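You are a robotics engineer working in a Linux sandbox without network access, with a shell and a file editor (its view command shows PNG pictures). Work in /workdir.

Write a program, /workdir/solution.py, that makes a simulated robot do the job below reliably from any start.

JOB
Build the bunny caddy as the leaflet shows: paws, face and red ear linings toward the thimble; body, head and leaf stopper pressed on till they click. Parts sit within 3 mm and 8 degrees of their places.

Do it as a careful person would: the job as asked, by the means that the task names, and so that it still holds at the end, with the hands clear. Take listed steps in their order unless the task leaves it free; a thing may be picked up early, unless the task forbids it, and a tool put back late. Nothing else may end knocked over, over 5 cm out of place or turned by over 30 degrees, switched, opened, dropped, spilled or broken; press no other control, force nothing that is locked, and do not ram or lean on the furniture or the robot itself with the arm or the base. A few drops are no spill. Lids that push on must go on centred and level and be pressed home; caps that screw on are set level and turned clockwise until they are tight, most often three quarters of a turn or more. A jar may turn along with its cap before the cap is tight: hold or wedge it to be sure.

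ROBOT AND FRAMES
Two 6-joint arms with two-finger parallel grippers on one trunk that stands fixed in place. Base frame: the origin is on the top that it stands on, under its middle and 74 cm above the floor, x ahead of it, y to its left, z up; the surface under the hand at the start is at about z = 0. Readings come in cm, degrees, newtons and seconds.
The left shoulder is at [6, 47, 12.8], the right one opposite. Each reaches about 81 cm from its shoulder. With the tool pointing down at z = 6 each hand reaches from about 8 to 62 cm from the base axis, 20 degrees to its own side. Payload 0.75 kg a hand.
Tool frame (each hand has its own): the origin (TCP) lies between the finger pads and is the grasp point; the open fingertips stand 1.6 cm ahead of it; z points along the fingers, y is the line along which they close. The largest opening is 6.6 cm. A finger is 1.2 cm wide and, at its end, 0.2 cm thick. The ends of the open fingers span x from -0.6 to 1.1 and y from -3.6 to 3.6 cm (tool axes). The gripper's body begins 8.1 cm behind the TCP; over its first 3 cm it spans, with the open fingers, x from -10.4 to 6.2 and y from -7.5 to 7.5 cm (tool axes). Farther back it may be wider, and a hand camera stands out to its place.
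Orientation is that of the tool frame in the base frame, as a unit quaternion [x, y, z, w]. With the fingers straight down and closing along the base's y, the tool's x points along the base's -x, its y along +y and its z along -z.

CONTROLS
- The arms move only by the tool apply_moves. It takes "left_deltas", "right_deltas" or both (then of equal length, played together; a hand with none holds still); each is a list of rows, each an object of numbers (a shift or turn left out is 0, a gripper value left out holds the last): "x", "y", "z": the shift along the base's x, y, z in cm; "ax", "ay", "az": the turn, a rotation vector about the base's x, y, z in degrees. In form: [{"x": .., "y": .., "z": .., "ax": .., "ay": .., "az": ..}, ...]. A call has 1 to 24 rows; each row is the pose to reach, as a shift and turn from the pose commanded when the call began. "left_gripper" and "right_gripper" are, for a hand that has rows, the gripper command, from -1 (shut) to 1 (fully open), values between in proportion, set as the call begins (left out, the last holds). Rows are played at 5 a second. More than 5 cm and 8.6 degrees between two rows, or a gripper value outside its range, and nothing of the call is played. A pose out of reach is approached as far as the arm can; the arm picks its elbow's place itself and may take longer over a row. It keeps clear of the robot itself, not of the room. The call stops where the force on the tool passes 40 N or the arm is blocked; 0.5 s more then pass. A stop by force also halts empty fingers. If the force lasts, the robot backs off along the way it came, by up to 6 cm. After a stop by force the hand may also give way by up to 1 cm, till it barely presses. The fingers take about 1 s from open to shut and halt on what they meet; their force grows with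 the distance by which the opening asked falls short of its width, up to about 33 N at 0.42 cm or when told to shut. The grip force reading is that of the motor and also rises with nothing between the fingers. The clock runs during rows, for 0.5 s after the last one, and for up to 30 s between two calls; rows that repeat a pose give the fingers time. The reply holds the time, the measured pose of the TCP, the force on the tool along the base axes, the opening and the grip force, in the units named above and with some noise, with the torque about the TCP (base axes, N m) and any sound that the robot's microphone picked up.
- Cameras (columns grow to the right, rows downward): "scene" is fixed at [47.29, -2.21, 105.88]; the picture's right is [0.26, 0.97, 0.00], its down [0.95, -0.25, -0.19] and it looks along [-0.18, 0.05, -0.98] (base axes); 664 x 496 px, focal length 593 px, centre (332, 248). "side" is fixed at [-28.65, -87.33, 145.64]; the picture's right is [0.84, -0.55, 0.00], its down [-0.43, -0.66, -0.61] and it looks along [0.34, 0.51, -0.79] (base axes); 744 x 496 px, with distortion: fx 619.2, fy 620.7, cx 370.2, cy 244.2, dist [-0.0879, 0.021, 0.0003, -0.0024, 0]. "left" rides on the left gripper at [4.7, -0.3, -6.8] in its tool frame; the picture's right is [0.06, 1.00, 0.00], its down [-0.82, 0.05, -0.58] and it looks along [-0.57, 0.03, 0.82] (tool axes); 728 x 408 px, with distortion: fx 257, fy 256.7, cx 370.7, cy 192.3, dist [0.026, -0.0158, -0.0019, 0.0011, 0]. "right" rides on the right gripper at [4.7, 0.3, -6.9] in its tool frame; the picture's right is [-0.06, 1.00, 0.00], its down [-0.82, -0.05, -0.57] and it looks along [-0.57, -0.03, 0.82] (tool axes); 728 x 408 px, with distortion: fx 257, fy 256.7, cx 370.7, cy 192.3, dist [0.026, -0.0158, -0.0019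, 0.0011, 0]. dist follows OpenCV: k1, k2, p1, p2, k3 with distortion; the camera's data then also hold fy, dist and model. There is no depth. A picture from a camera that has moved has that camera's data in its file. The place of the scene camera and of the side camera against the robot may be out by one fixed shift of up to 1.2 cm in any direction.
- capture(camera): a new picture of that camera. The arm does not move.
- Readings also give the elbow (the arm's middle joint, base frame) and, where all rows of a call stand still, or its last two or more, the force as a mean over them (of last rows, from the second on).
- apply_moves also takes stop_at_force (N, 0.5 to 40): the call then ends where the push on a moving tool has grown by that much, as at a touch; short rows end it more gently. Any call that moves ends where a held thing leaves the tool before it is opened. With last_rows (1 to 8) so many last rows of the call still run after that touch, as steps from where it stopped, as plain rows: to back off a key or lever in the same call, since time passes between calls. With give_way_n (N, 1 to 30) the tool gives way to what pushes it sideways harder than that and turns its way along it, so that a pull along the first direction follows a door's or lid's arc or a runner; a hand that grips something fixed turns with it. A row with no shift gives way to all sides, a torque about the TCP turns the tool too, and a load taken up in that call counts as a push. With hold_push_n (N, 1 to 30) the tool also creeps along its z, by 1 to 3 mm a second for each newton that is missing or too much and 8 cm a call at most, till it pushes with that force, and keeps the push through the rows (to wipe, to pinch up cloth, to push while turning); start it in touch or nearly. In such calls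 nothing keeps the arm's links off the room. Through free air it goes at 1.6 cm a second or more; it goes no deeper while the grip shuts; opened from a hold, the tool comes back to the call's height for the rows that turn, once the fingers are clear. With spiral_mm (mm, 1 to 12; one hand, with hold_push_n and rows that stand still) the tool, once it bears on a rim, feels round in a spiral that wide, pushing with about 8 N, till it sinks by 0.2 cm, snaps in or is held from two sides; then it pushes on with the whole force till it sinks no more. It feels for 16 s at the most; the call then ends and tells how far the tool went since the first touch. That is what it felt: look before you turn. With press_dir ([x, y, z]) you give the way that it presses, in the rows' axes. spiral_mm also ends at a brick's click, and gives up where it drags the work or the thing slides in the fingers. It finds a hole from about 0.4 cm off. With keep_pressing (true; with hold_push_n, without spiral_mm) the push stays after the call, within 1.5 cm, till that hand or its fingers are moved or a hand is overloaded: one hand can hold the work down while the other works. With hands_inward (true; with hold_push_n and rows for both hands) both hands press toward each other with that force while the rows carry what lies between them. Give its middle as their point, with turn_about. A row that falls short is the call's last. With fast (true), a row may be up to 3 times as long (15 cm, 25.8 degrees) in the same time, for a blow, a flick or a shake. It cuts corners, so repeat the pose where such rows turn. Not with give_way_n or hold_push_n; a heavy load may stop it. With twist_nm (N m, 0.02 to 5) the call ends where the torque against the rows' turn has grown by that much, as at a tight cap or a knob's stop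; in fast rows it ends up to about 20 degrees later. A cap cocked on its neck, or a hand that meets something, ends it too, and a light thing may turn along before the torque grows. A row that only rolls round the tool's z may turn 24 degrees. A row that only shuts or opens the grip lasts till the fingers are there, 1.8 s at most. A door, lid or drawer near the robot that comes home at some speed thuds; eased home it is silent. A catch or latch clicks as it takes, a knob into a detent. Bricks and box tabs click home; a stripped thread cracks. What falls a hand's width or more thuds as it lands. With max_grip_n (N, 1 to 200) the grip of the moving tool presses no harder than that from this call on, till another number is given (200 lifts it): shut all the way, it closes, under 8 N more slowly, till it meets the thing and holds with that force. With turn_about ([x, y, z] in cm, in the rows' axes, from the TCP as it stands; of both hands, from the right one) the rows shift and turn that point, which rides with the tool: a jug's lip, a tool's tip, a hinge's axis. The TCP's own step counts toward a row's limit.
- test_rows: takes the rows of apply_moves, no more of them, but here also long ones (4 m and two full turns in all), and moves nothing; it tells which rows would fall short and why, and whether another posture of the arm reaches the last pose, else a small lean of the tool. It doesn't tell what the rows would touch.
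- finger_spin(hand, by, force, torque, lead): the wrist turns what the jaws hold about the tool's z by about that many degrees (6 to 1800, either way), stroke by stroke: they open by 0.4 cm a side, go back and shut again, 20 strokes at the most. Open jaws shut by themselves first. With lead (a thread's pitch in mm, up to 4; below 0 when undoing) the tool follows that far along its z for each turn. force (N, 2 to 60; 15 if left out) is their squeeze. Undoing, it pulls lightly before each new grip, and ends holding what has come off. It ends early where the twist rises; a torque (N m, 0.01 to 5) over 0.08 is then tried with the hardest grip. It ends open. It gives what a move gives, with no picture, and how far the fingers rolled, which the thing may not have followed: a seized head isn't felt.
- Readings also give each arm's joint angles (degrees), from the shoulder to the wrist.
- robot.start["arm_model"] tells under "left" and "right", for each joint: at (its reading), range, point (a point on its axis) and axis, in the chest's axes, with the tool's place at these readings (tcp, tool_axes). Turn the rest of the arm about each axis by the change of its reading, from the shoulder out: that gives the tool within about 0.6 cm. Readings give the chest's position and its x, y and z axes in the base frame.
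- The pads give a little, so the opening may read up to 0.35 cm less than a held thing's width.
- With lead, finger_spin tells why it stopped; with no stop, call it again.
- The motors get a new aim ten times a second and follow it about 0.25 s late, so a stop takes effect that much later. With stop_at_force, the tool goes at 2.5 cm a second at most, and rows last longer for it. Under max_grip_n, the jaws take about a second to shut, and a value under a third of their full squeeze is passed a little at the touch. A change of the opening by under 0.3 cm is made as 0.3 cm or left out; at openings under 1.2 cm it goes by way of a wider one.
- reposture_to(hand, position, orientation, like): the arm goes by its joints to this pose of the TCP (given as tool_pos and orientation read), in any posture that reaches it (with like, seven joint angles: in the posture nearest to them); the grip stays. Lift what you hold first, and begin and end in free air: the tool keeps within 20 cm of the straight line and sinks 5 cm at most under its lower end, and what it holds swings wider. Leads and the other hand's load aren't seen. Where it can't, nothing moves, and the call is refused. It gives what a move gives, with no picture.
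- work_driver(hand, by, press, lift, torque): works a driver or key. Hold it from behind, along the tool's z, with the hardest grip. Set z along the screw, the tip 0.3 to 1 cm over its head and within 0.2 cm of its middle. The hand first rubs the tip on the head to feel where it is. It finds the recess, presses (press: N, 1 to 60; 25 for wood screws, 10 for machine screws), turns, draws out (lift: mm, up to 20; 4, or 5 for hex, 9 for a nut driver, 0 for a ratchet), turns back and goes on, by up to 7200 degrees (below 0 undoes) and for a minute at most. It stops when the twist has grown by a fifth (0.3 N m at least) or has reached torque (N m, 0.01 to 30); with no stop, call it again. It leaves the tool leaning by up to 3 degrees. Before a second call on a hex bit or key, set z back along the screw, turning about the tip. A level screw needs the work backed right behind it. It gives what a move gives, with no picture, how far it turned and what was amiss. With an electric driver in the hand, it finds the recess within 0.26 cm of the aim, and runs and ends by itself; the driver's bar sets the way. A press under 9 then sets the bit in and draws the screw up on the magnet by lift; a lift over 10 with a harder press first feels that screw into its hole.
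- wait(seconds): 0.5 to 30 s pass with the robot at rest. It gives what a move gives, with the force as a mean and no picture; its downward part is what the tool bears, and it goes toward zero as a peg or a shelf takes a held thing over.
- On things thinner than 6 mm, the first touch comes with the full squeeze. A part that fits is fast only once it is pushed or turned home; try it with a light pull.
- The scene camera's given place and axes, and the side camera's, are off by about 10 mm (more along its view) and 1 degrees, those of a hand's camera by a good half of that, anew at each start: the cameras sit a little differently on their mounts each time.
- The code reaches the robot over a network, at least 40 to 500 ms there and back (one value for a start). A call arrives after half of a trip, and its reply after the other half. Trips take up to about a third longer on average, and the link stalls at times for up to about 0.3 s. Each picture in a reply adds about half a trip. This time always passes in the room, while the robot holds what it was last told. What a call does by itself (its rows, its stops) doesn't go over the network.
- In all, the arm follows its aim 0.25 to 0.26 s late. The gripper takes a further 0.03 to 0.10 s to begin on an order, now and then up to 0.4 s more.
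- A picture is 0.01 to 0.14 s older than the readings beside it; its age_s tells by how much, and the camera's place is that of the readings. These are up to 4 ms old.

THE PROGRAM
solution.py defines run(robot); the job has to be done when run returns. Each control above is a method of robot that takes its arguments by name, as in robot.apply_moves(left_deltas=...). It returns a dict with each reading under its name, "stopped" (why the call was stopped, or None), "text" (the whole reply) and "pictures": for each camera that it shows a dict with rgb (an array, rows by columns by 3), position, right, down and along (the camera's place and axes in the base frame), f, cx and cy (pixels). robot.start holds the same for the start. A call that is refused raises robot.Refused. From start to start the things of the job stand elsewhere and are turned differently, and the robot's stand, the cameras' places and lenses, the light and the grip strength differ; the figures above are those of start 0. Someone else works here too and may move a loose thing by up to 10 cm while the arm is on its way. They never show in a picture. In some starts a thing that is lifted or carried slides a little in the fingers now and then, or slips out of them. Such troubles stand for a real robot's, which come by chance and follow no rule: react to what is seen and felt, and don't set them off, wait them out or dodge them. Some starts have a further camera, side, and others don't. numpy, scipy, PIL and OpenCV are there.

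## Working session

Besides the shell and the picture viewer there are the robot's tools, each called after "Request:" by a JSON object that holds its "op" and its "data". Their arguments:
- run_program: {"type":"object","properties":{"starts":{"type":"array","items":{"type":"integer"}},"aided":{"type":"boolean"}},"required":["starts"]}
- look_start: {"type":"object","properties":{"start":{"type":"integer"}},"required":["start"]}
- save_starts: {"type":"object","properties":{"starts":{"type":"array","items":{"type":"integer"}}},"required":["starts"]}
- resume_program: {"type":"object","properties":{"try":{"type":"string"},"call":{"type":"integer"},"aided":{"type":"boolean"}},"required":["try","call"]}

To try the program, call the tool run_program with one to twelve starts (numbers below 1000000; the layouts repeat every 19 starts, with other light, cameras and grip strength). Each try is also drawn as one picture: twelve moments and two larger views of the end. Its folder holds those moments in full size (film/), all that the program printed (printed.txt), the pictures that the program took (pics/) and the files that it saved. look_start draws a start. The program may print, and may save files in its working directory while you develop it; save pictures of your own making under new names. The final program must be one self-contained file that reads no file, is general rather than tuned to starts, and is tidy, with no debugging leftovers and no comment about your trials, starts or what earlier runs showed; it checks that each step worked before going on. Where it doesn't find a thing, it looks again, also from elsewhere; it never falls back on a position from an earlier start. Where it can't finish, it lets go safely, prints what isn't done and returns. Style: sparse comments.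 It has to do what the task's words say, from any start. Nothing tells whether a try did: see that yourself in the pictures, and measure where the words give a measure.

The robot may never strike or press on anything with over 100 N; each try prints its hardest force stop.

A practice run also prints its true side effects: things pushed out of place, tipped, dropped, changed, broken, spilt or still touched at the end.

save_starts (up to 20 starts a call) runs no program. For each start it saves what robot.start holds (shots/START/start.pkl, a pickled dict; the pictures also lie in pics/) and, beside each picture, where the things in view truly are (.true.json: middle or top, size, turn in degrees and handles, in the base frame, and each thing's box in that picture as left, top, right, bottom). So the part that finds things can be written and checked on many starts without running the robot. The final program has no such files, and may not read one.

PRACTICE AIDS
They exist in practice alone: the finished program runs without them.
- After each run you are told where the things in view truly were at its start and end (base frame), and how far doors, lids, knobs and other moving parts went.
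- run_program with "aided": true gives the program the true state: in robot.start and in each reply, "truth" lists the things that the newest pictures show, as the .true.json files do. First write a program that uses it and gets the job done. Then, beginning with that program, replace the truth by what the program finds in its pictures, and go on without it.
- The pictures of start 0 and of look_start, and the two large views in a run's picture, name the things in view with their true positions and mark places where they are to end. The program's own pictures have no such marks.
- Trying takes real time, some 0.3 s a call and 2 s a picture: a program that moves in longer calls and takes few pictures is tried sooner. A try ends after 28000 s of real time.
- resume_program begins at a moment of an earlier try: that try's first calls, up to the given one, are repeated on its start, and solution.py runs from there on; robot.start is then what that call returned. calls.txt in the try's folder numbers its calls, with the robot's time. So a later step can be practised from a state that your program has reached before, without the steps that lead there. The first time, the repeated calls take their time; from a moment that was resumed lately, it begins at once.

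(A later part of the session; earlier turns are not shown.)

View /workdir/view/m0.png

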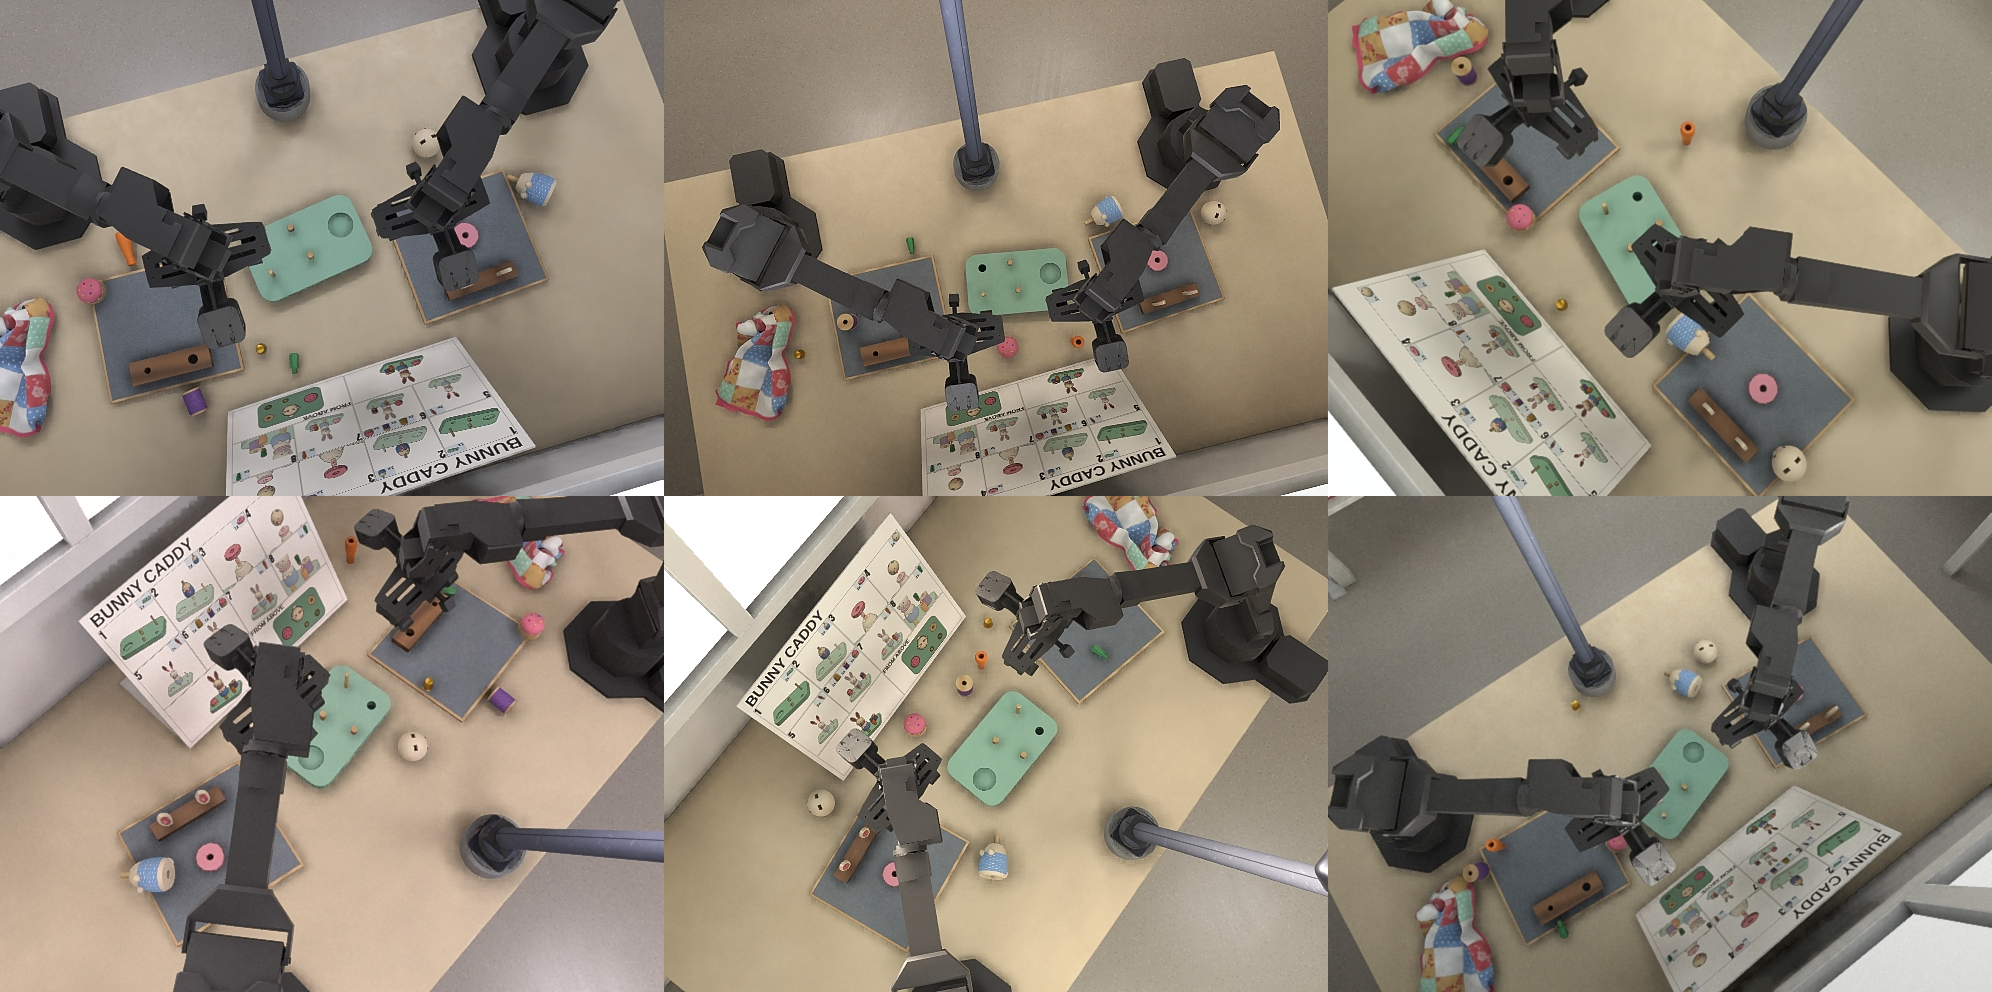

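View /workdir/view/m6.png

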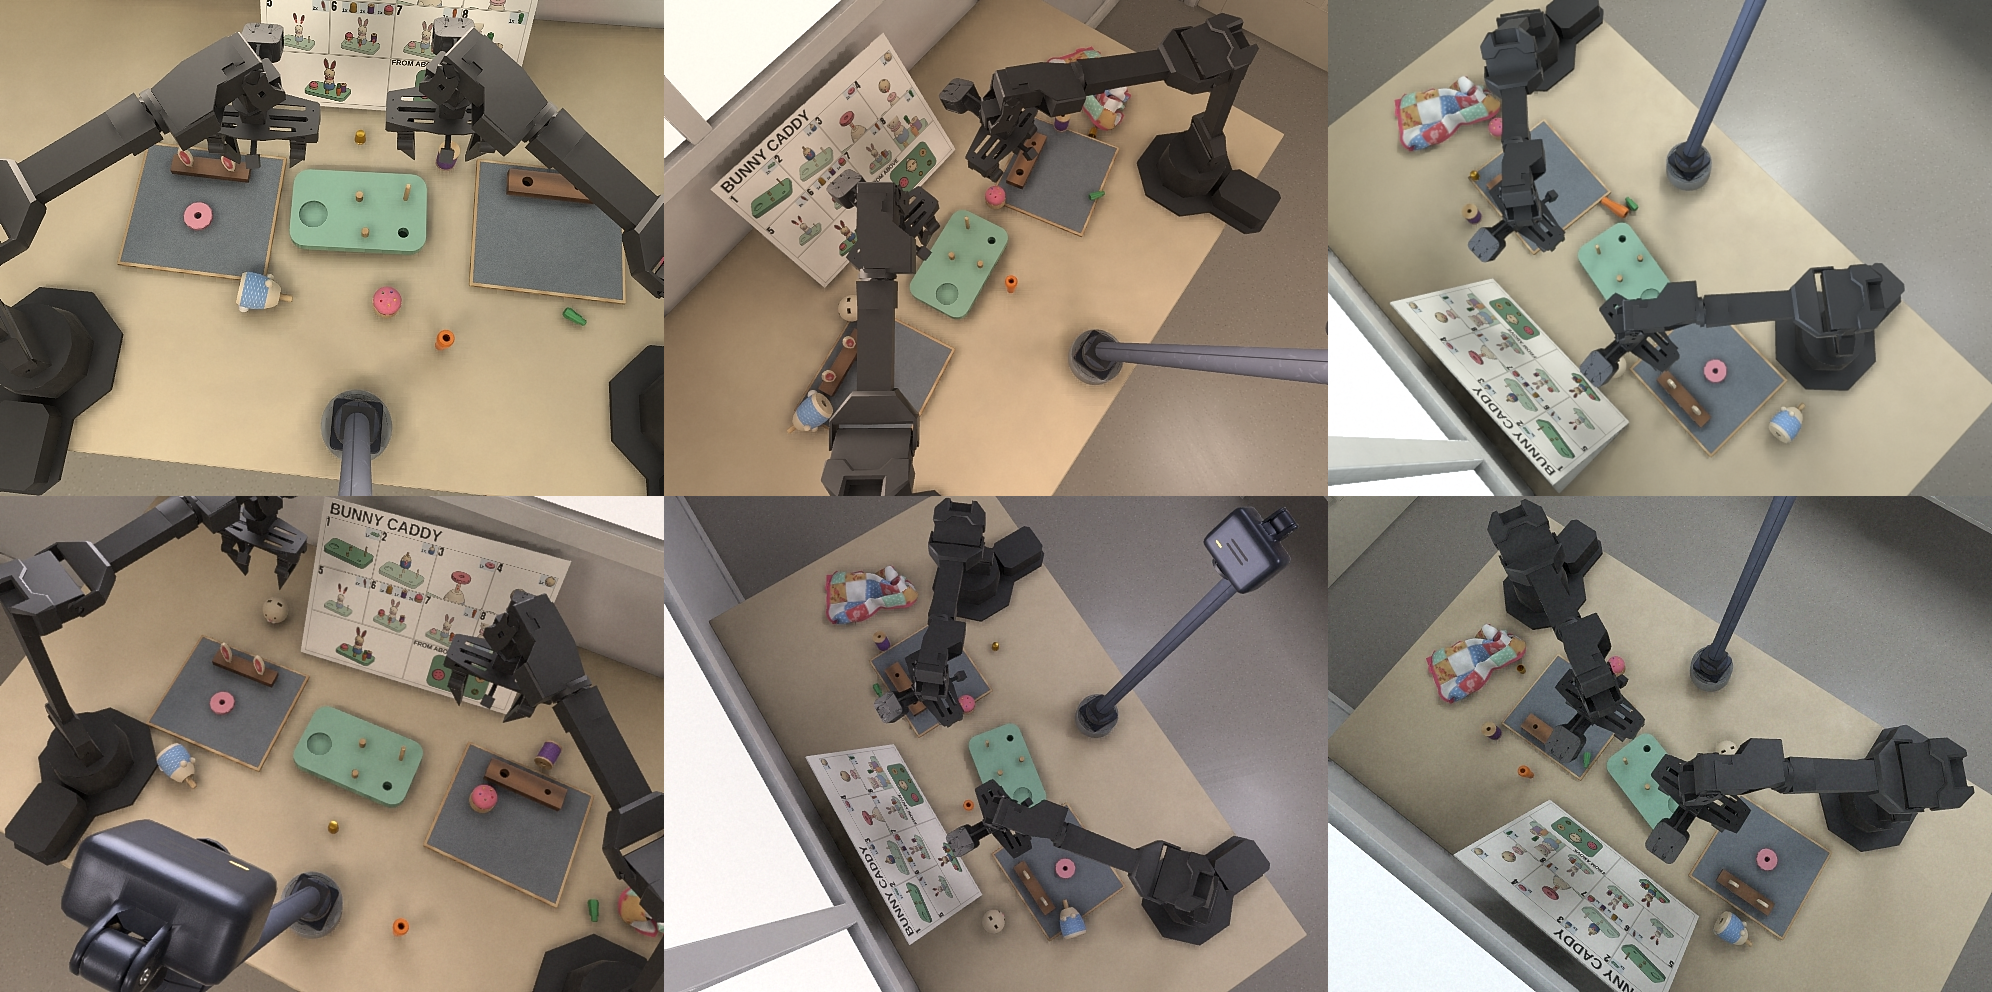

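View /workdir/view/m12.png

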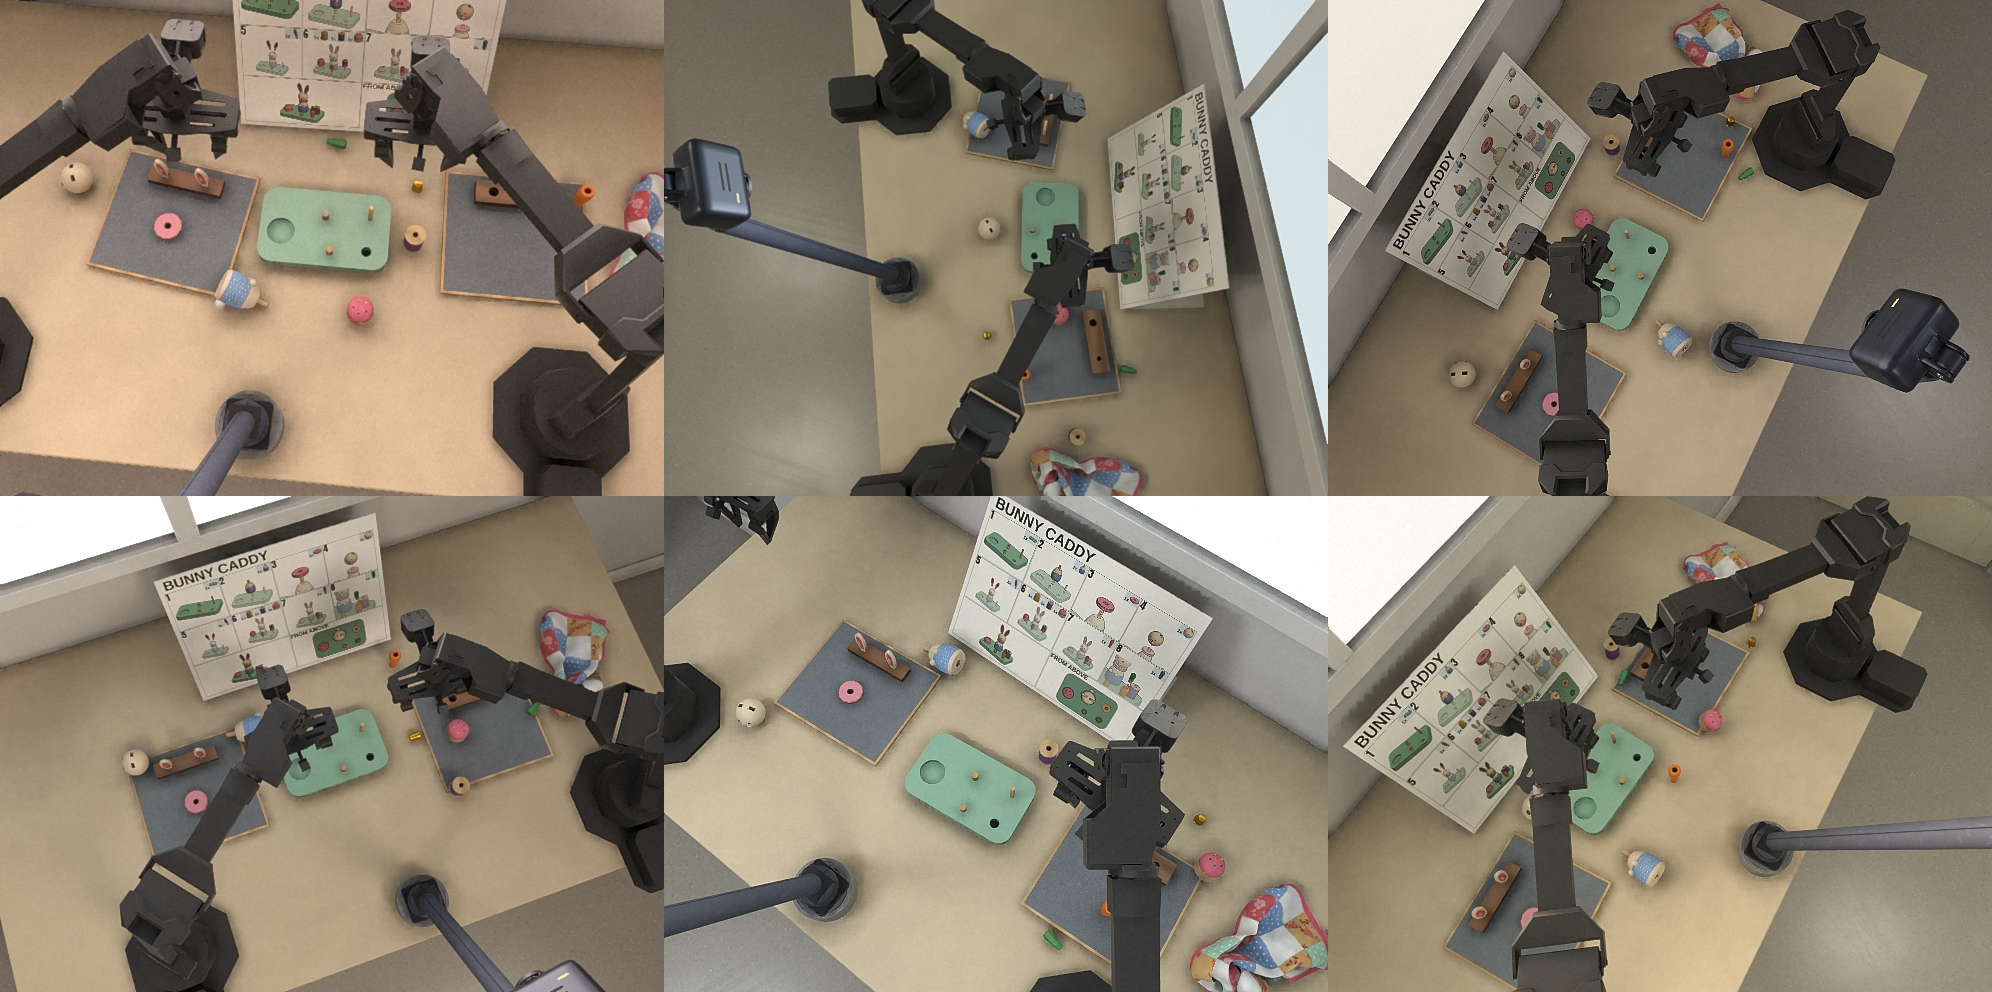

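```bash
cd /workdir; python3 -c "
import json,collections
T=collections.defaultdict(list)
for i in range(19):
    d=json.load(open(f'shots/{i}/pics/000_scene.true.json'))
    for t in d['things']:
        T[t['name']].append((i,t))
for n,l in T.items():
    print(n)
    for i,t in l: print('  ',i,t['centre'],t['size'],t['yaw'],t['tilt'],{k:v for k,v in t.items() if k not in ('name','centre','size','yaw','tilt','box','foot_top_z')} or '')
"
```

```text
caddy base
   0 [29.5, -3.6, 3.7] [21.6, 13.2, 7.3] -82.0 0 
   1 [26.7, 2.9, 3.7] [21.6, 13.2, 7.3] -98.0 0 
   2 [31.7, 0.5, 3.7] [21.6, 13.2, 7.3] -102.0 0 
   3 [34.5, 2.6, 3.7] [21.6, 13.2, 7.3] -84.0 0 
   4 [30.1, 1.3, 3.7] [21.6, 13.2, 7.3] -92.0 0 
   5 [30.9, 0.7, 3.7] [21.6, 13.2, 7.3] -73.0 0 
   6 [33.4, 2.5, 3.7] [21.6, 13.2, 7.3] -88.0 0 
   7 [33.1, 0.3, 3.7] [21.6, 13.2, 7.3] -81.0 0 
   8 [26.7, 8.9, 3.7] [21.6, 13.2, 7.3] -98.0 0 
   9 [27.7, 4.7, 3.7] [21.6, 13.2, 7.3] -89.0 0 
   10 [25.8, -0.4, 3.7] [21.6, 13.2, 7.3] -101.0 0 
   11 [30.3, 4.7, 3.7] [21.6, 13.2, 7.3] -107.0 0 
   12 [32.6, -8.0, 3.7] [21.6, 13.2, 7.3] -90.0 0 
   13 [36.1, 8.8, 3.7] [21.6, 13.2, 7.3] -98.0 0 
   14 [27.6, -3.0, 3.7] [21.6, 13.2, 7.3] -90.0 0 
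   15 [33.8, 6.9, 3.7] [21.6, 13.2, 7.3] -90.0 0 
   16 [28.9, -8.4, 3.7] [21.6, 13.2, 7.3] -84.0 0 
   17 [34.8, 3.7, 3.7] [21.6, 13.2, 7.3] -93.0 0 
   18 [31.3, 0.6, 3.7] [21.6, 13.2, 7.3] -94.0 0 
bunny collar
   0 [35.1, 24.5, 1.3] [4.6, 4.6, 0.9] -86.0 0 
   1 [29.0, 33.6, 1.3] [4.6, 4.6, 0.9] -85.0 0 
   2 [33.3, 30.8, 1.3] [4.6, 4.6, 0.9] -89.0 0 
   3 [32.5, 33.5, 1.3] [4.6, 4.6, 0.9] -103.0 0 
   4 [32.0, 33.4, 1.3] [4.6, 4.6, 0.9] -83.0 0 
   5 [29.3, 33.2, 1.3] [4.6, 4.6, 0.9] -96.0 0 
   6 [30.2, 28.3, 1.3] [4.6, 4.6, 0.9] -92.0 0 
   7 [30.0, 28.7, 1.3] [4.6, 4.6, 0.9] -80.0 0 
   8 [27.1, 36.0, 1.3] [4.6, 4.6, 0.9] -90.0 0 
   9 [26.2, 32.4, 1.3] [4.6, 4.6, 0.9] -88.0 0 
   10 [26.6, 26.3, 1.3] [4.6, 4.6, 0.9] -88.0 0 
   11 [29.8, 34.8, 1.3] [4.6, 4.6, 0.9] -88.0 0 
   12 [30.7, 18.2, 1.3] [4.6, 4.6, 0.9] -98.0 0 
   13 [31.1, 39.0, 1.3] [4.6, 4.6, 0.9] -108.0 0 
   14 [27.0, 26.5, 1.3] [4.6, 4.6, 0.9] -92.0 0 
   15 [33.1, 35.9, 1.3] [4.6, 4.6, 0.9] -90.0 0 
   16 [30.3, 21.5, 1.3] [4.6, 4.6, 0.9] -85.0 0 
   17 [30.5, 33.2, 1.3] [4.6, 4.6, 0.9] -86.0 0 
   18 [33.7, 30.1, 1.3] [4.6, 4.6, 0.9] -74.0 0 
wooden ear
   0 [43.4, 28.1, 4.4] [2.1, 0.6, 7.1] -86.0 0 
   0 [43.9, 21.1, 4.4] [2.1, 0.6, 7.1] -86.0 0 
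   1 [37.2, 37.4, 4.4] [2.1, 0.6, 7.1] -85.0 0 
   1 [37.8, 30.4, 4.4] [2.1, 0.6, 7.1] -85.0 0 
   2 [41.7, 33.9, 4.4] [2.1, 0.6, 7.1] -89.0 0 
   2 [41.8, 26.9, 4.4] [2.1, 0.6, 7.1] -89.0 0 
   3 [41.5, 34.5, 4.4] [2.1, 0.6, 7.1] -103.0 0 
   3 [39.9, 27.7, 4.4] [2.1, 0.6, 7.1] -103.0 0 
   4 [40.0, 37.5, 4.4] [2.1, 0.6, 7.1] -83.0 0 
   4 [40.9, 30.5, 4.4] [2.1, 0.6, 7.1] -83.0 0 
   5 [38.1, 35.3, 4.4] [2.1, 0.6, 7.1] -96.0 0 
   5 [37.4, 28.3, 4.4] [2.1, 0.6, 7.1] -96.0 0 
   6 [38.8, 31.0, 4.4] [2.1, 0.6, 7.1] -92.0 0 
   6 [38.6, 24.0, 4.4] [2.1, 0.6, 7.1] -92.0 0 
   7 [37.8, 33.1, 4.4] [2.1, 0.6, 7.1] -80.0 0 
   7 [39.1, 26.3, 4.4] [2.1, 0.6, 7.1] -80.0 0 
   8 [35.6, 39.0, 4.4] [2.1, 0.6, 7.1] -90.0 0 
   8 [35.6, 32.0, 4.4] [2.1, 0.6, 7.1] -90.0 0 
   9 [34.6, 35.7, 4.4] [2.1, 0.6, 7.1] -88.0 0 
   9 [34.8, 28.8, 4.4] [2.1, 0.6, 7.1] -88.0 0 
   10 [35.1, 29.5, 4.4] [2.1, 0.6, 7.1] -88.0 0 
   10 [35.2, 22.5, 4.4] [2.1, 0.6, 7.1] -88.0 0 
   11 [38.2, 38.0, 4.4] [2.1, 0.6, 7.1] -88.0 0 
   11 [38.4, 31.0, 4.4] [2.1, 0.6, 7.1] -88.0 0 
   12 [39.6, 20.0, 4.4] [2.1, 0.6, 7.1] -98.0 0 
   12 [38.5, 13.0, 4.4] [2.1, 0.6, 7.1] -98.0 0 
   13 [40.1, 39.2, 4.4] [2.1, 0.6, 7.1] -108.0 0 
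   13 [37.9, 32.5, 4.4] [2.1, 0.6, 7.1] -108.0 0 
   14 [35.6, 29.1, 4.4] [2.1, 0.6, 7.1] -92.0 0 
   14 [35.3, 22.2, 4.4] [2.1, 0.6, 7.1] -92.0 0 
   15 [41.6, 39.0, 4.4] [2.1, 0.6, 7.1] -90.0 0 
   15 [41.7, 32.0, 4.4] [2.1, 0.6, 7.1] -90.0 0 
   16 [38.6, 25.2, 4.4] [2.1, 0.6, 7.1] -85.0 0 
   16 [39.1, 18.2, 4.4] [2.1, 0.6, 7.1] -85.0 0 
   17 [38.8, 36.8, 4.4] [2.1, 0.6, 7.1] -86.0 0 
   17 [39.3, 29.8, 4.4] [2.1, 0.6, 7.1] -86.0 0 
   18 [41.1, 35.3, 4.4] [2.1, 0.6, 7.1] -74.0 0 
   18 [43.0, 28.6, 4.4] [2.1, 0.6, 7.1] -74.0 0 
pincushion
   0 [26.7, -42.3, 2.8] [4.4, 4.4, 4.0] -33.0 0 
   1 [39.7, -2.2, 2.0] [4.4, 4.4, 4.0] 31.0 0 
   2 [43.3, -16.1, 2.8] [4.4, 4.4, 4.0] -8.0 0 
   3 [20.9, -37.8, 2.8] [4.4, 4.4, 4.0] -162.0 0 
   4 [46.9, 8.0, 2.0] [4.4, 4.4, 4.0] 115.0 0 
   5 [33.3, -16.1, 2.4] [4.4, 4.4, 4.0] 52.0 14 
   6 [18.9, -3.1, 2.0] [4.4, 4.4, 4.0] -97.0 0 
   7 [36.0, -15.9, 2.8] [4.4, 4.4, 4.0] -87.0 0 
   8 [24.7, -36.4, 2.0] [4.4, 4.4, 4.0] 25.0 0 
   9 [29.5, -18.7, 2.8] [4.4, 4.4, 4.0] 45.0 0 
   10 [25.4, -19.6, 2.8] [4.4, 4.4, 4.0] -4.0 0 
   11 [12.4, -19.4, 2.0] [4.4, 4.4, 4.0] 165.0 0 
   12 [19.3, -15.0, 2.0] [4.4, 4.4, 4.0] 21.0 0 
   13 [35.2, -11.9, 2.8] [4.4, 4.4, 4.0] 100.0 0 
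   14 [40.1, -9.6, 2.0] [4.4, 4.4, 4.0] -40.0 0 
   15 [29.5, -19.2, 2.8] [4.4, 4.4, 4.0] 140.0 0 
   16 [42.3, -49.9, 2.6] [4.4, 4.4, 4.0] 40.0 19 
   17 [21.7, -18.4, 2.6] [4.4, 4.4, 4.0] 13.0 20 
   18 [17.9, -29.6, 2.5] [4.4, 4.4, 4.0] -10.0 18 
wooden spool
   0 [50.2, -29.3, 1.6] [3.4, 3.2, 4.2] -82.0 90 
   1 [26.9, -33.7, 2.9] [3.4, 3.2, 4.2] 126.0 0 
   2 [33.4, -42.7, 2.1] [3.4, 3.2, 4.2] 134.0 0 
   3 [15.3, -22.3, 1.6] [3.4, 3.2, 4.2] -90.0 90 
   4 [43.7, -4.3, 2.1] [3.4, 3.2, 4.2] 161.0 0 
   5 [22.1, -42.4, 2.5] [3.4, 3.2, 4.2] 7.0 17 
   6 [44.2, -11.2, 2.1] [3.4, 3.2, 4.2] 165.0 0 
   7 [35.3, -40.3, 2.9] [3.4, 3.2, 4.2] 139.0 0 
   8 [42.0, -24.3, 2.1] [3.4, 3.2, 4.2] 68.0 0 
   9 [42.8, -26.4, 1.6] [3.4, 3.2, 4.2] -99.0 90 
   10 [34.6, -44.9, 2.5] [3.4, 3.2, 4.2] -21.0 17 
   11 [42.3, -33.2, 2.1] [3.4, 3.2, 4.2] 168.0 0 
   12 [32.1, -22.9, 2.1] [3.4, 3.2, 4.2] -96.0 0 
   13 [35.5, -38.3, 2.1] [3.4, 3.2, 4.2] 172.0 0 
   14 [42.5, -26.9, 2.1] [3.4, 3.2, 4.2] -133.0 0 
   15 [18.4, -15.1, 2.9] [3.4, 3.2, 4.2] 20.0 0 
   16 [42.6, -15.8, 2.1] [3.4, 3.2, 4.2] 57.0 0 
   17 [49.3, -22.4, 2.1] [3.4, 3.2, 4.2] -76.0 0 
   18 [46.5, -22.2, 2.1] [3.4, 3.2, 4.2] -84.0 0 
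thimble
   0 [44.6, -16.2, 1.1] [2.0, 1.9, 2.2] 95.0 0 
   1 [31.2, -45.5, 1.1] [2.0, 1.9, 2.2] 41.0 0 
   2 [47.9, -1.1, 1.1] [2.0, 1.9, 2.2] -61.0 0 
   3 [27.1, -15.5, 1.9] [2.0, 1.9, 2.2] 39.0 0 
   4 [48.2, -18.2, 1.1] [2.0, 1.9, 2.2] -160.0 0 
   5 [3.7, -7.2, 1.1] [2.0, 1.9, 2.2] 88.0 0 
   6 [47.1, 3.4, 1.1] [2.0, 1.9, 2.2] -52.0 0 
   7 [28.3, -43.2, 0.9] [2.0, 1.9, 2.2] 8.0 94 
   8 [35.8, -31.2, 1.9] [2.0, 1.9, 2.2] -34.0 0 
   9 [13.7, 2.8, 1.1] [2.0, 1.9, 2.2] 50.0 0 
   10 [10.9, -29.0, 1.1] [2.0, 1.9, 2.2] -25.0 0 
   11 [26.2, -37.7, 1.1] [2.0, 1.9, 2.2] -160.0 180 
   12 [42.1, -23.1, 1.1] [2.0, 1.9, 2.2] 45.0 0 
   13 [18.7, -14.6, 1.1] [2.0, 1.9, 2.2] 12.0 0 
   14 [22.1, -43.8, 1.9] [2.0, 1.9, 2.2] -117.0 0 
   15 [31.5, -10.6, 0.9] [2.0, 1.9, 2.2] -180.0 94 
   16 [48.9, -44.6, 1.1] [2.0, 1.9, 2.2] 141.0 0 
   17 [23.4, -40.9, 1.1] [2.0, 1.9, 2.2] -60.0 0 
   18 [38.8, -19.3, 1.9] [2.0, 1.9, 2.2] -89.0 0 
carrot needle tube
   0 [20.8, -34.9, 1.1] [2.5, 2.5, 6.4] 84.0 85 
   1 [41.7, 11.9, 3.2] [2.5, 2.5, 6.4] -154.0 0 
   2 [13.4, -7.7, 3.2] [2.5, 2.5, 6.4] 70.0 0 
   3 [56.8, -26.1, 3.2] [2.5, 2.5, 6.4] -161.0 0 
   4 [43.9, -10.2, 3.2] [2.5, 2.5, 6.4] 102.0 0 
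   5 [20.4, -36.2, 4.0] [2.5, 2.5, 6.4] -179.0 0 
   6 [13.3, -11.7, 3.2] [2.5, 2.5, 6.4] -92.0 0 
   7 [21.4, -1.7, 3.2] [2.5, 2.5, 6.4] 174.0 0 
   8 [18.2, -4.6, 1.1] [2.5, 2.5, 6.4] -167.0 85 
   9 [2.7, -14.2, 3.2] [2.5, 2.5, 6.4] 38.0 0 
   10 [38.0, 2.1, 3.2] [2.5, 2.5, 6.4] -51.0 0 
   11 [45.2, -19.9, 3.2] [2.5, 2.5, 6.4] 69.0 0 
   12 [41.0, -49.8, 4.0] [2.5, 2.5, 6.4] 147.0 0 
   13 [25.8, -24.3, 4.0] [2.5, 2.5, 6.4] -148.0 0 
   14 [19.7, -36.7, 4.0] [2.5, 2.5, 6.4] -130.0 0 
   15 [48.0, -12.0, 3.2] [2.5, 2.5, 6.4] 23.0 0 
   16 [25.4, -39.6, 4.0] [2.5, 2.5, 6.4] -75.0 0 
   17 [22.3, -3.7, 3.2] [2.5, 2.5, 6.4] 99.0 0 
   18 [16.8, -5.0, 3.2] [2.5, 2.5, 6.4] -85.0 0 
bunny body
   0 [29.3, 38.6, 2.0] [5.4, 6.6, 8.3] 149.0 101 
   1 [16.2, 24.1, 2.0] [5.4, 6.6, 8.3] -153.0 101 
   2 [36.5, 17.9, 2.8] [5.4, 6.6, 8.3] -9.0 81 
   3 [37.8, 42.4, 2.8] [5.4, 6.6, 8.3] -35.0 101 
   4 [18.4, 19.1, 2.0] [5.4, 6.6, 8.3] -140.0 101 
   5 [12.8, 15.0, 2.0] [5.4, 6.6, 8.3] 124.0 101 
   6 [17.8, 15.5, 2.0] [5.4, 6.6, 8.3] -169.0 101 
   7 [37.0, 41.1, 3.0] [5.4, 6.6, 8.3] 28.0 101 
   8 [23.0, 53.4, 2.0] [5.4, 6.6, 8.3] 104.0 101 
   9 [10.6, 32.0, 2.0] [5.4, 6.6, 8.3] 167.0 101 
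   10 [31.9, 36.0, 2.7] [5.4, 6.6, 8.3] 166.0 101 
   11 [46.7, 37.3, 2.0] [5.4, 6.6, 8.3] 9.0 101 
   12 [19.6, 3.8, 2.1] [5.4, 6.6, 8.3] -137.0 112 
   13 [21.3, 37.2, 2.8] [5.4, 6.6, 8.3] 55.0 101 
   14 [12.5, 3.4, 2.0] [5.4, 6.6, 8.3] -99.0 101 
   15 [44.0, 21.9, 2.4] [5.4, 6.6, 8.3] 0.0 92 
   16 [46.8, 12.2, 2.0] [5.4, 6.6, 8.3] 16.0 101 
   17 [19.0, 14.2, 2.0] [5.4, 6.6, 8.3] -84.0 101 
   18 [28.6, 24.4, 2.8] [5.4, 6.6, 8.3] -57.0 101 
bunny head
   0 [16.9, 22.7, 2.4] [5.1, 4.9, 4.8] -77.0 0 
   1 [21.7, 48.2, 2.4] [5.1, 4.9, 4.8] 151.0 0 
   2 [38.3, 41.2, 3.2] [5.1, 4.9, 4.8] -2.0 0 
   3 [21.1, -4.2, 2.4] [5.1, 4.9, 4.8] -37.0 0 
   4 [51.7, 31.2, 2.4] [5.1, 4.9, 4.8] 147.0 0 
   5 [10.7, 23.2, 2.4] [5.1, 4.9, 4.8] -106.0 0 
   6 [48.1, 30.7, 2.4] [5.1, 4.9, 4.8] -63.0 0 
   7 [43.9, 20.9, 3.2] [5.1, 4.9, 4.8] 134.0 0 
   8 [41.5, 21.0, 2.4] [5.1, 4.9, 4.8] -9.0 0 
   9 [49.1, 33.2, 2.4] [5.1, 4.9, 4.8] -86.0 0 
   10 [47.2, 27.3, 2.4] [5.1, 4.9, 4.8] -88.0 0 
   11 [14.9, 14.2, 2.4] [5.1, 4.9, 4.8] 147.0 0 
   12 [37.7, 35.0, 2.4] [5.1, 4.9, 4.8] -161.0 0 
   13 [22.0, 9.9, 2.4] [5.1, 4.9, 4.8] 107.0 0 
   14 [46.1, 29.8, 2.4] [5.1, 4.9, 4.8] 33.0 0 
   15 [44.5, 45.0, 3.2] [5.1, 4.9, 4.8] 171.0 0 
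   16 [15.8, 33.2, 2.4] [5.1, 4.9, 4.8] -70.0 0 
   17 [42.3, 15.7, 2.2] [5.1, 4.9, 4.8] -16.0 131 
   18 [24.8, 37.4, 3.2] [5.1, 4.9, 4.8] 36.0 0 
leaf stopper
   0 [48.6, -11.2, 0.8] [1.8, 1.8, 3.5] 72.0 85 
   1 [13.8, -17.8, 0.8] [1.8, 1.8, 3.5] 81.0 85 
   2 [41.9, -35.0, 1.6] [1.8, 1.8, 3.5] -93.0 85 
   3 [37.9, -33.2, 1.6] [1.8, 1.8, 3.5] 107.0 85 
   4 [25.9, -26.6, 1.6] [1.8, 1.8, 3.5] 107.0 85 
   5 [41.1, -34.7, 1.4] [1.8, 1.8, 3.5] -38.0 114 
   6 [19.4, -31.8, 0.8] [1.8, 1.8, 3.5] 158.0 85 
   7 [18.7, -29.8, 1.6] [1.8, 1.8, 3.5] 165.0 85 
   8 [14.9, -2.7, 0.8] [1.8, 1.8, 3.5] -177.0 85 
   9 [19.8, -41.8, 0.8] [1.8, 1.8, 3.5] -86.0 85 
   10 [41.9, -34.9, 0.8] [1.8, 1.8, 3.5] 174.0 85 
   11 [35.0, -11.1, 1.6] [1.8, 1.8, 3.5] 101.0 85 
   12 [49.2, -8.4, 0.8] [1.8, 1.8, 3.5] 6.0 85 
   13 [49.2, -25.8, 0.8] [1.8, 1.8, 3.5] -100.0 85 
   14 [13.9, -34.7, 0.8] [1.8, 1.8, 3.5] -11.0 85 
   15 [29.0, -36.4, 1.6] [1.8, 1.8, 3.5] -136.0 85 
   16 [16.4, -35.4, 0.8] [1.8, 1.8, 3.5] 169.0 85 
   17 [43.4, -17.7, 1.6] [1.8, 1.8, 3.5] 31.0 85 
   18 [16.1, -15.8, 0.8] [1.8, 1.8, 3.5] 92.0 85 
bunny parts board
   0 [36.7, 24.1, 1.1] [24.0, 22.0, 2.2] -86.0 0 
   1 [30.5, 33.3, 1.1] [24.0, 22.0, 2.2] -85.0 0 
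   2 [34.8, 30.3, 1.1] [24.0, 22.0, 2.2] -89.0 0 
   3 [33.9, 32.7, 1.1] [24.0, 22.0, 2.2] -103.0 0 
   4 [33.6, 33.1, 1.1] [24.0, 22.0, 2.2] -83.0 0 
   5 [30.8, 32.5, 1.1] [24.0, 22.0, 2.2] -96.0 0 
   6 [31.7, 27.7, 1.1] [24.0, 22.0, 2.2] -92.0 0 
   7 [31.5, 28.4, 1.1] [24.0, 22.0, 2.2] -80.0 0 
   8 [28.6, 35.5, 1.1] [24.0, 22.0, 2.2] -90.0 0 
   9 [27.7, 32.0, 1.1] [24.0, 22.0, 2.2] -88.0 0 
   10 [28.2, 25.8, 1.1] [24.0, 22.0, 2.2] -88.0 0 
   11 [31.3, 34.3, 1.1] [24.0, 22.0, 2.2] -88.0 0 
   12 [32.1, 17.5, 1.1] [24.0, 22.0, 2.2] -98.0 0 
   13 [32.3, 38.0, 1.1] [24.0, 22.0, 2.2] -108.0 0 
   14 [28.4, 25.9, 1.1] [24.0, 22.0, 2.2] -92.0 0 
   15 [34.6, 35.4, 1.1] [24.0, 22.0, 2.2] -90.0 0 
   16 [31.9, 21.1, 1.1] [24.0, 22.0, 2.2] -85.0 0 
   17 [32.0, 32.8, 1.1] [24.0, 22.0, 2.2] -86.0 0 
   18 [35.3, 30.1, 1.1] [24.0, 22.0, 2.2] -74.0 0 
caddy notions parts board
   0 [36.0, -31.6, 1.2] [24.0, 22.0, 2.4] -92.0 0 
   1 [27.7, -25.5, 1.2] [24.0, 22.0, 2.4] -90.0 0 
   2 [33.6, -26.5, 1.2] [24.0, 22.0, 2.4] -90.0 0 
   3 [29.9, -25.5, 1.2] [24.0, 22.0, 2.4] -85.0 0 
   4 [31.1, -29.5, 1.2] [24.0, 22.0, 2.4] -103.0 0 
   5 [29.9, -29.6, 1.2] [24.0, 22.0, 2.4] -95.0 0 
   6 [33.6, -28.0, 1.2] [24.0, 22.0, 2.4] -92.0 0 
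   7 [29.4, -29.4, 1.2] [24.0, 22.0, 2.4] -77.0 0 
   8 [26.7, -20.2, 1.2] [24.0, 22.0, 2.4] -92.0 0 
   9 [28.6, -24.4, 1.2] [24.0, 22.0, 2.4] -90.0 0 
   10 [28.8, -31.3, 1.2] [24.0, 22.0, 2.4] -89.0 0 
   11 [28.6, -21.5, 1.2] [24.0, 22.0, 2.4] -90.0 0 
   12 [34.6, -39.8, 1.2] [24.0, 22.0, 2.4] -90.0 0 
   13 [35.7, -18.7, 1.2] [24.0, 22.0, 2.4] -89.0 0 
   14 [28.3, -33.1, 1.2] [24.0, 22.0, 2.4] -91.0 0 
   15 [29.3, -24.7, 1.2] [24.0, 22.0, 2.4] -90.0 0 
   16 [29.6, -38.8, 1.2] [24.0, 22.0, 2.4] -87.0 0 
   17 [33.6, -26.5, 1.2] [24.0, 22.0, 2.4] -90.0 0 
   18 [30.1, -29.4, 1.2] [24.0, 22.0, 2.4] -88.0 0 
leaflet
   0 [62.3, -3.1, 13.3] [42.0, 19.3, 26.5] -88.0 0 
   1 [56.7, -1.5, 13.3] [42.0, 19.3, 26.5] -87.0 0 
   2 [61.3, 4.0, 13.3] [42.0, 19.3, 26.5] -91.0 0 
   3 [59.9, 2.3, 13.3] [42.0, 19.3, 26.5] -89.0 0 
   4 [61.7, 4.6, 13.3] [42.0, 19.3, 26.5] -88.0 0 
   5 [56.0, -0.2, 13.3] [42.0, 19.3, 26.5] -88.0 0 
   6 [62.4, -0.4, 13.3] [42.0, 19.3, 26.5] -89.0 0 
   7 [61.3, -0.2, 13.3] [42.0, 19.3, 26.5] -92.0 0 
   8 [56.9, 10.7, 13.3] [42.0, 19.3, 26.5] -88.0 0 
   9 [55.3, 4.9, 13.3] [42.0, 19.3, 26.5] -84.0 0 
   10 [55.5, -0.2, 13.3] [42.0, 19.3, 26.5] -91.0 0 
   11 [57.3, 8.1, 13.3] [42.0, 19.3, 26.5] -92.0 0 
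   12 [61.6, -11.9, 13.3] [42.0, 19.3, 26.5] -89.0 0 
   13 [61.0, 7.9, 13.3] [42.0, 19.3, 26.5] -95.0 0 
   14 [56.9, -5.5, 13.3] [42.0, 19.3, 26.5] -89.0 0 
   15 [63.0, 7.5, 13.3] [42.0, 19.3, 26.5] -90.0 0 
   17 [59.1, 4.9, 13.3] [42.0, 19.3, 26.5] -92.0 0 
   18 [61.6, -0.9, 13.3] [42.0, 19.3, 26.5] -89.0 0 
doll quiltTraceback (most recent call last):
  File "<string>", line 10, in <module>
    for i,t in l: print('  ',i,t['centre'],t['size'],t['yaw'],t['tilt'],{k:v for k,v in t.items() if k not in ('name','centre','size','yaw','tilt','box','foot_top_z')} or '')
                                           ~^^^^^^^^
KeyError: 'size'
```

```bash
cd /workdir; cat > lib0.py <<'EOF'
import numpy as np, cv2, pickle, json
from scipy.spatial.transform import Rotation as Rot
DOWN=np.array([[-1.,0,0],[0,1,0],[0,0,-1]])
def rz(a): return Rot.from_euler('z',a,degrees=True).as_matrix()
def ry(a): return Rot.from_euler('y',a,degrees=True).as_matrix()
def rx(a): return Rot.from_euler('x',a,degrees=True).as_matrix()
class Arm:
    def __init__(s,robot,name):
        s.r=robot; s.n=name; s.last=robot.start
        s.p=np.array(robot.start[name+'_tool_pos'],float); s.R=Rot.from_quat(robot.start[name+'_orientation']).as_matrix()
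    def go(s,p,R=None,grip=None,step=3.0,hold=0,**kw):
        p=np.array(p,float); R=s.R if R is None else R
        while True:
            d=p-s.p; rv=Rot.from_matrix(R@s.R.T).as_rotvec(degrees=True)
            n=max(1,int(np.ceil(max(np.linalg.norm(d)/step,np.linalg.norm(rv)/8.0))))
            m=min(n,24-hold)
            rows=[dict(zip(('x','y','z','ax','ay','az'),map(float,np.r_[d,rv]*k/n))) for k in range(1,m+1)]
            rows+=[rows[-1]]*hold
            a={s.n+'_deltas':rows}
            if grip is not None: a[s.n+'_gripper']=grip
            s.last=s.r.apply_moves(**a,**kw)
            s.p=s.p+d*m/n; s.R=Rot.from_rotvec(rv*m/n,degrees=True).as_matrix()@s.R
            if m==n or s.last['stopped']: return s.last
EOF
cat lib0.py > solution.py; cat >> solution.py <<'EOF'
def run(robot):
    L=Arm(robot,'left'); R=Arm(robot,'right')
    r=R.go([25,-35,25],DOWN)
    print(r['text']); print(r['pictures'].keys(), r.keys())
    print(r.get('truth'))
    for y in (9,-3,-14):
      for z in (24,14):
        L.go([50 if z>20 else 46,y,z],ry(-25)@DOWN)
        print(L.p,L.last['left_tool_pos'],L.last['stopped'])
        c=robot.capture(camera='left')
    print(c['text'], c.keys())
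    L.go([30,30,25],DOWN)
    robot.capture(camera='scene')
EOF
```

```text
(no output)
```

Request:
{"op": "run_program", "data": {"starts": [0], "aided": true}}

```text
start 0: the program ran to its end; ended at 19 s after 15 calls; force stops 0; side effects: none; picture: runs/002_start0/film.png
truly, at the start (base frame, cm): caddy base middle [29.5, -3.6, 3.7], turned -82.0 degrees; bunny collar middle [35.1, 24.5, 1.3], turned -86.0 degrees; wooden ear middle [43.4, 28.1, 4.4], turned -86.0 degrees; wooden ear middle [43.9, 21.1, 4.4], turned -86.0 degrees; pincushion middle [26.7, -42.3, 2.8], turned -33.0 degrees; wooden spool middle [50.2, -29.3, 1.6], turned -82.0 degrees; thimble middle [44.6, -16.2, 1.1], turned 95.0 degrees; carrot needle tube middle [20.8, -34.9, 1.1], turned 84.0 degrees; bunny body middle [29.3, 38.6, 2.0], turned 149.0 degrees; bunny head middle [16.9, 22.7, 2.4], turned -77.0 degrees; leaf stopper middle [48.6, -11.2, 0.8], turned 72.0 degrees; bunny parts board middle [36.7, 24.1, 1.1], turned -86.0 degrees; caddy notions parts board middle [36.0, -31.6, 1.2], turned -92.0 degrees; leaflet middle [62.3, -3.1, 13.3], turned -88.0 degrees
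truly, at the end (base frame, cm): caddy base middle [29.5, -3.6, 3.7], turned -82.0 degrees; bunny collar middle [35.1, 24.5, 1.3], turned -86.0 degrees; wooden ear middle [43.4, 28.1, 4.4], turned -86.0 degrees; wooden ear middle [43.9, 21.1, 4.4], turned -86.0 degrees; pincushion middle [26.7, -42.3, 2.8], turned -33.0 degrees; wooden spool middle [50.2, -29.3, 1.6], turned -82.0 degrees; thimble middle [44.6, -16.2, 1.1], turned 95.0 degrees; carrot needle tube middle [20.8, -34.9, 1.1], turned 84.0 degrees; bunny body middle [29.3, 38.6, 2.0], turned 149.0 degrees; bunny head middle [16.9, 22.7, 2.4], turned -77.0 degrees; leaf stopper middle [48.6, -11.2, 0.8], turned 72.0 degrees; bunny parts board middle [36.7, 24.1, 1.1], turned -86.0 degrees; caddy notions parts board middle [36.0, -31.6, 1.2], turned -92.0 degrees; doll quilt middle [34.1, -58.2, 1.9], its own corners [[31.7, -62.5, 0.1], [25.2, -57.1, 0.1], [47.3, -58.2, 0.1], [42.5, -69.7, 0.1]], 26% lying open
est position', 'chest axes', 'truth', 'pictures'])
[{'name': 'caddy base', 'centre': [29.5, -3.6, 3.7], 'size': [21.6, 13.2, 7.3], 'yaw': -82.0, 'tilt': 0, 'foot_top_z': [0.0, 7.3]}, {'name': 'bunny collar', 'centre': [35.1, 24.5, 1.3], 'size': [4.6, 4.6, 0.9], 'yaw': -86.0, 'tilt': 0, 'foot_top_z': [0.8, 1.7]}, {'name': 'wooden ear', 'centre': [43.4, 28.1, 4.4], 'size': [2.1, 0.6, 7.1], 'yaw': -86.0, 'tilt': 0, 'foot_top_z': [0.8, 7.9]}, {'name': 'wooden ear', 'centre': [43.9, 21.1, 4.4], 'size': [2.1, 0.6, 7.1], 'yaw': -86.0, 'tilt': 0, 'foot_top_z': [0.8, 7.9]}, {'name': 'pincushion', 'centre': [26.7, -42.3, 2.8], 'size': [4.4, 4.4, 4.0], 'yaw': -33.0, 'tilt': 0, 'foot_top_z': [0.8, 4.8]}, {'name': 'wooden spool', 'centre': [50.2, -29.3, 1.6], 'size': [3.4, 3.2, 4.2], 'yaw': -82.0, 'tilt': 90, 'foot_top_z':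 [-0.7, 3.9]}, {'name': 'thimble', 'centre': [44.6, -16.2, 1.1], 'size': [2.0, 1.9, 2.2], 'yaw': 95.0, 'tilt': 0, 'foot_top_z': [0.0, 2.3]}, {'name': 'carrot needle tube', 'centre': [20.8, -34.9, 1.1], 'size': [2.5, 2.5, 6.4], 'yaw': 84.0, 'tilt': 85, 'foot_top_z': [-0.9, 3.1]}, {'name': 'bunny body', 'centre': [29.3, 38.6, 2.0], 'size': [5.4, 6.6, 8.3], 'yaw': 149.0, 'tilt': 101, 'foot_top_z': [-3.0, 6.9]}, {'name': 'bunny head', 'centre': [16.9, 22.7, 2.4], 'size': [5.1, 4.9, 4.8], 'yaw': -77.0, 'tilt': 0, 'foot_top_z': [0.0, 4.8]}, {'name': 'leaf stopper', 'centre': [48.6, -11.2, 0.8], 'size': [1.8, 1.8, 3.5], 'yaw': 72.0, 'tilt': 85, 'foot_top_z': [-0.7, 2.2]}, {'name': 'bunny parts board', 'centre': [36.7, 24.1, 1.1], 'size': [24.0, 22.0, 2.2], 'yaw': -86.0, 'tilt': 0, 'foot_top_z': [0.0, 2.2]}, {'name': 'caddy notions parts board', 'centre': [36.0, -31.6, 1.2], 'size': [24.0, 22.0, 2.4], 'yaw': -92.0, 'tilt': 0, 'foot_top_z': [0.0, 2.4]}, {'name': 'doll quilt', 'centre': [34.1, -58.2, 1.9], 'corners': [[26.9, -62.5, 0.7], [42.5, -69.7, 0.1], [47.9, -56.8, 0.1], [27.2, -50.3, 0.7]], 'top_z': 7.0, 'own_corners': [[31.7, -62.5, 0.1], [25.2, -57.1, 0.1], [47.3, -58.2, 0.1], [42.5, -69.7, 0.1]], 'lies_open': 0.26}, {'name': 'leaflet', 'centre': [62.3, -3.1, 13.3], 'size': [42.0, 19.3, 26.5], 'yaw': -88.0, 'tilt': 0, 'foot_top_z': [0.0, 26.5]}]
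[50.  9. 24.] [49.6, 9.05, 24.15] None
[46.  9. 14.] [45.94, 9.13, 12.23] None
[50. -3. 24.] [47.94, 2.89, 19.25] None
[46. -3. 14.] [43.97, 3.15, 7.03] None
[ 50. -14.  24.] [45.69, -1.56, 13.29] None
[ 46. -14.  14.] [41.86, -1.17, 2.25] None
taken dict_keys(['stopped', 'text', 'taken', 'truth', 'pictures'])
```

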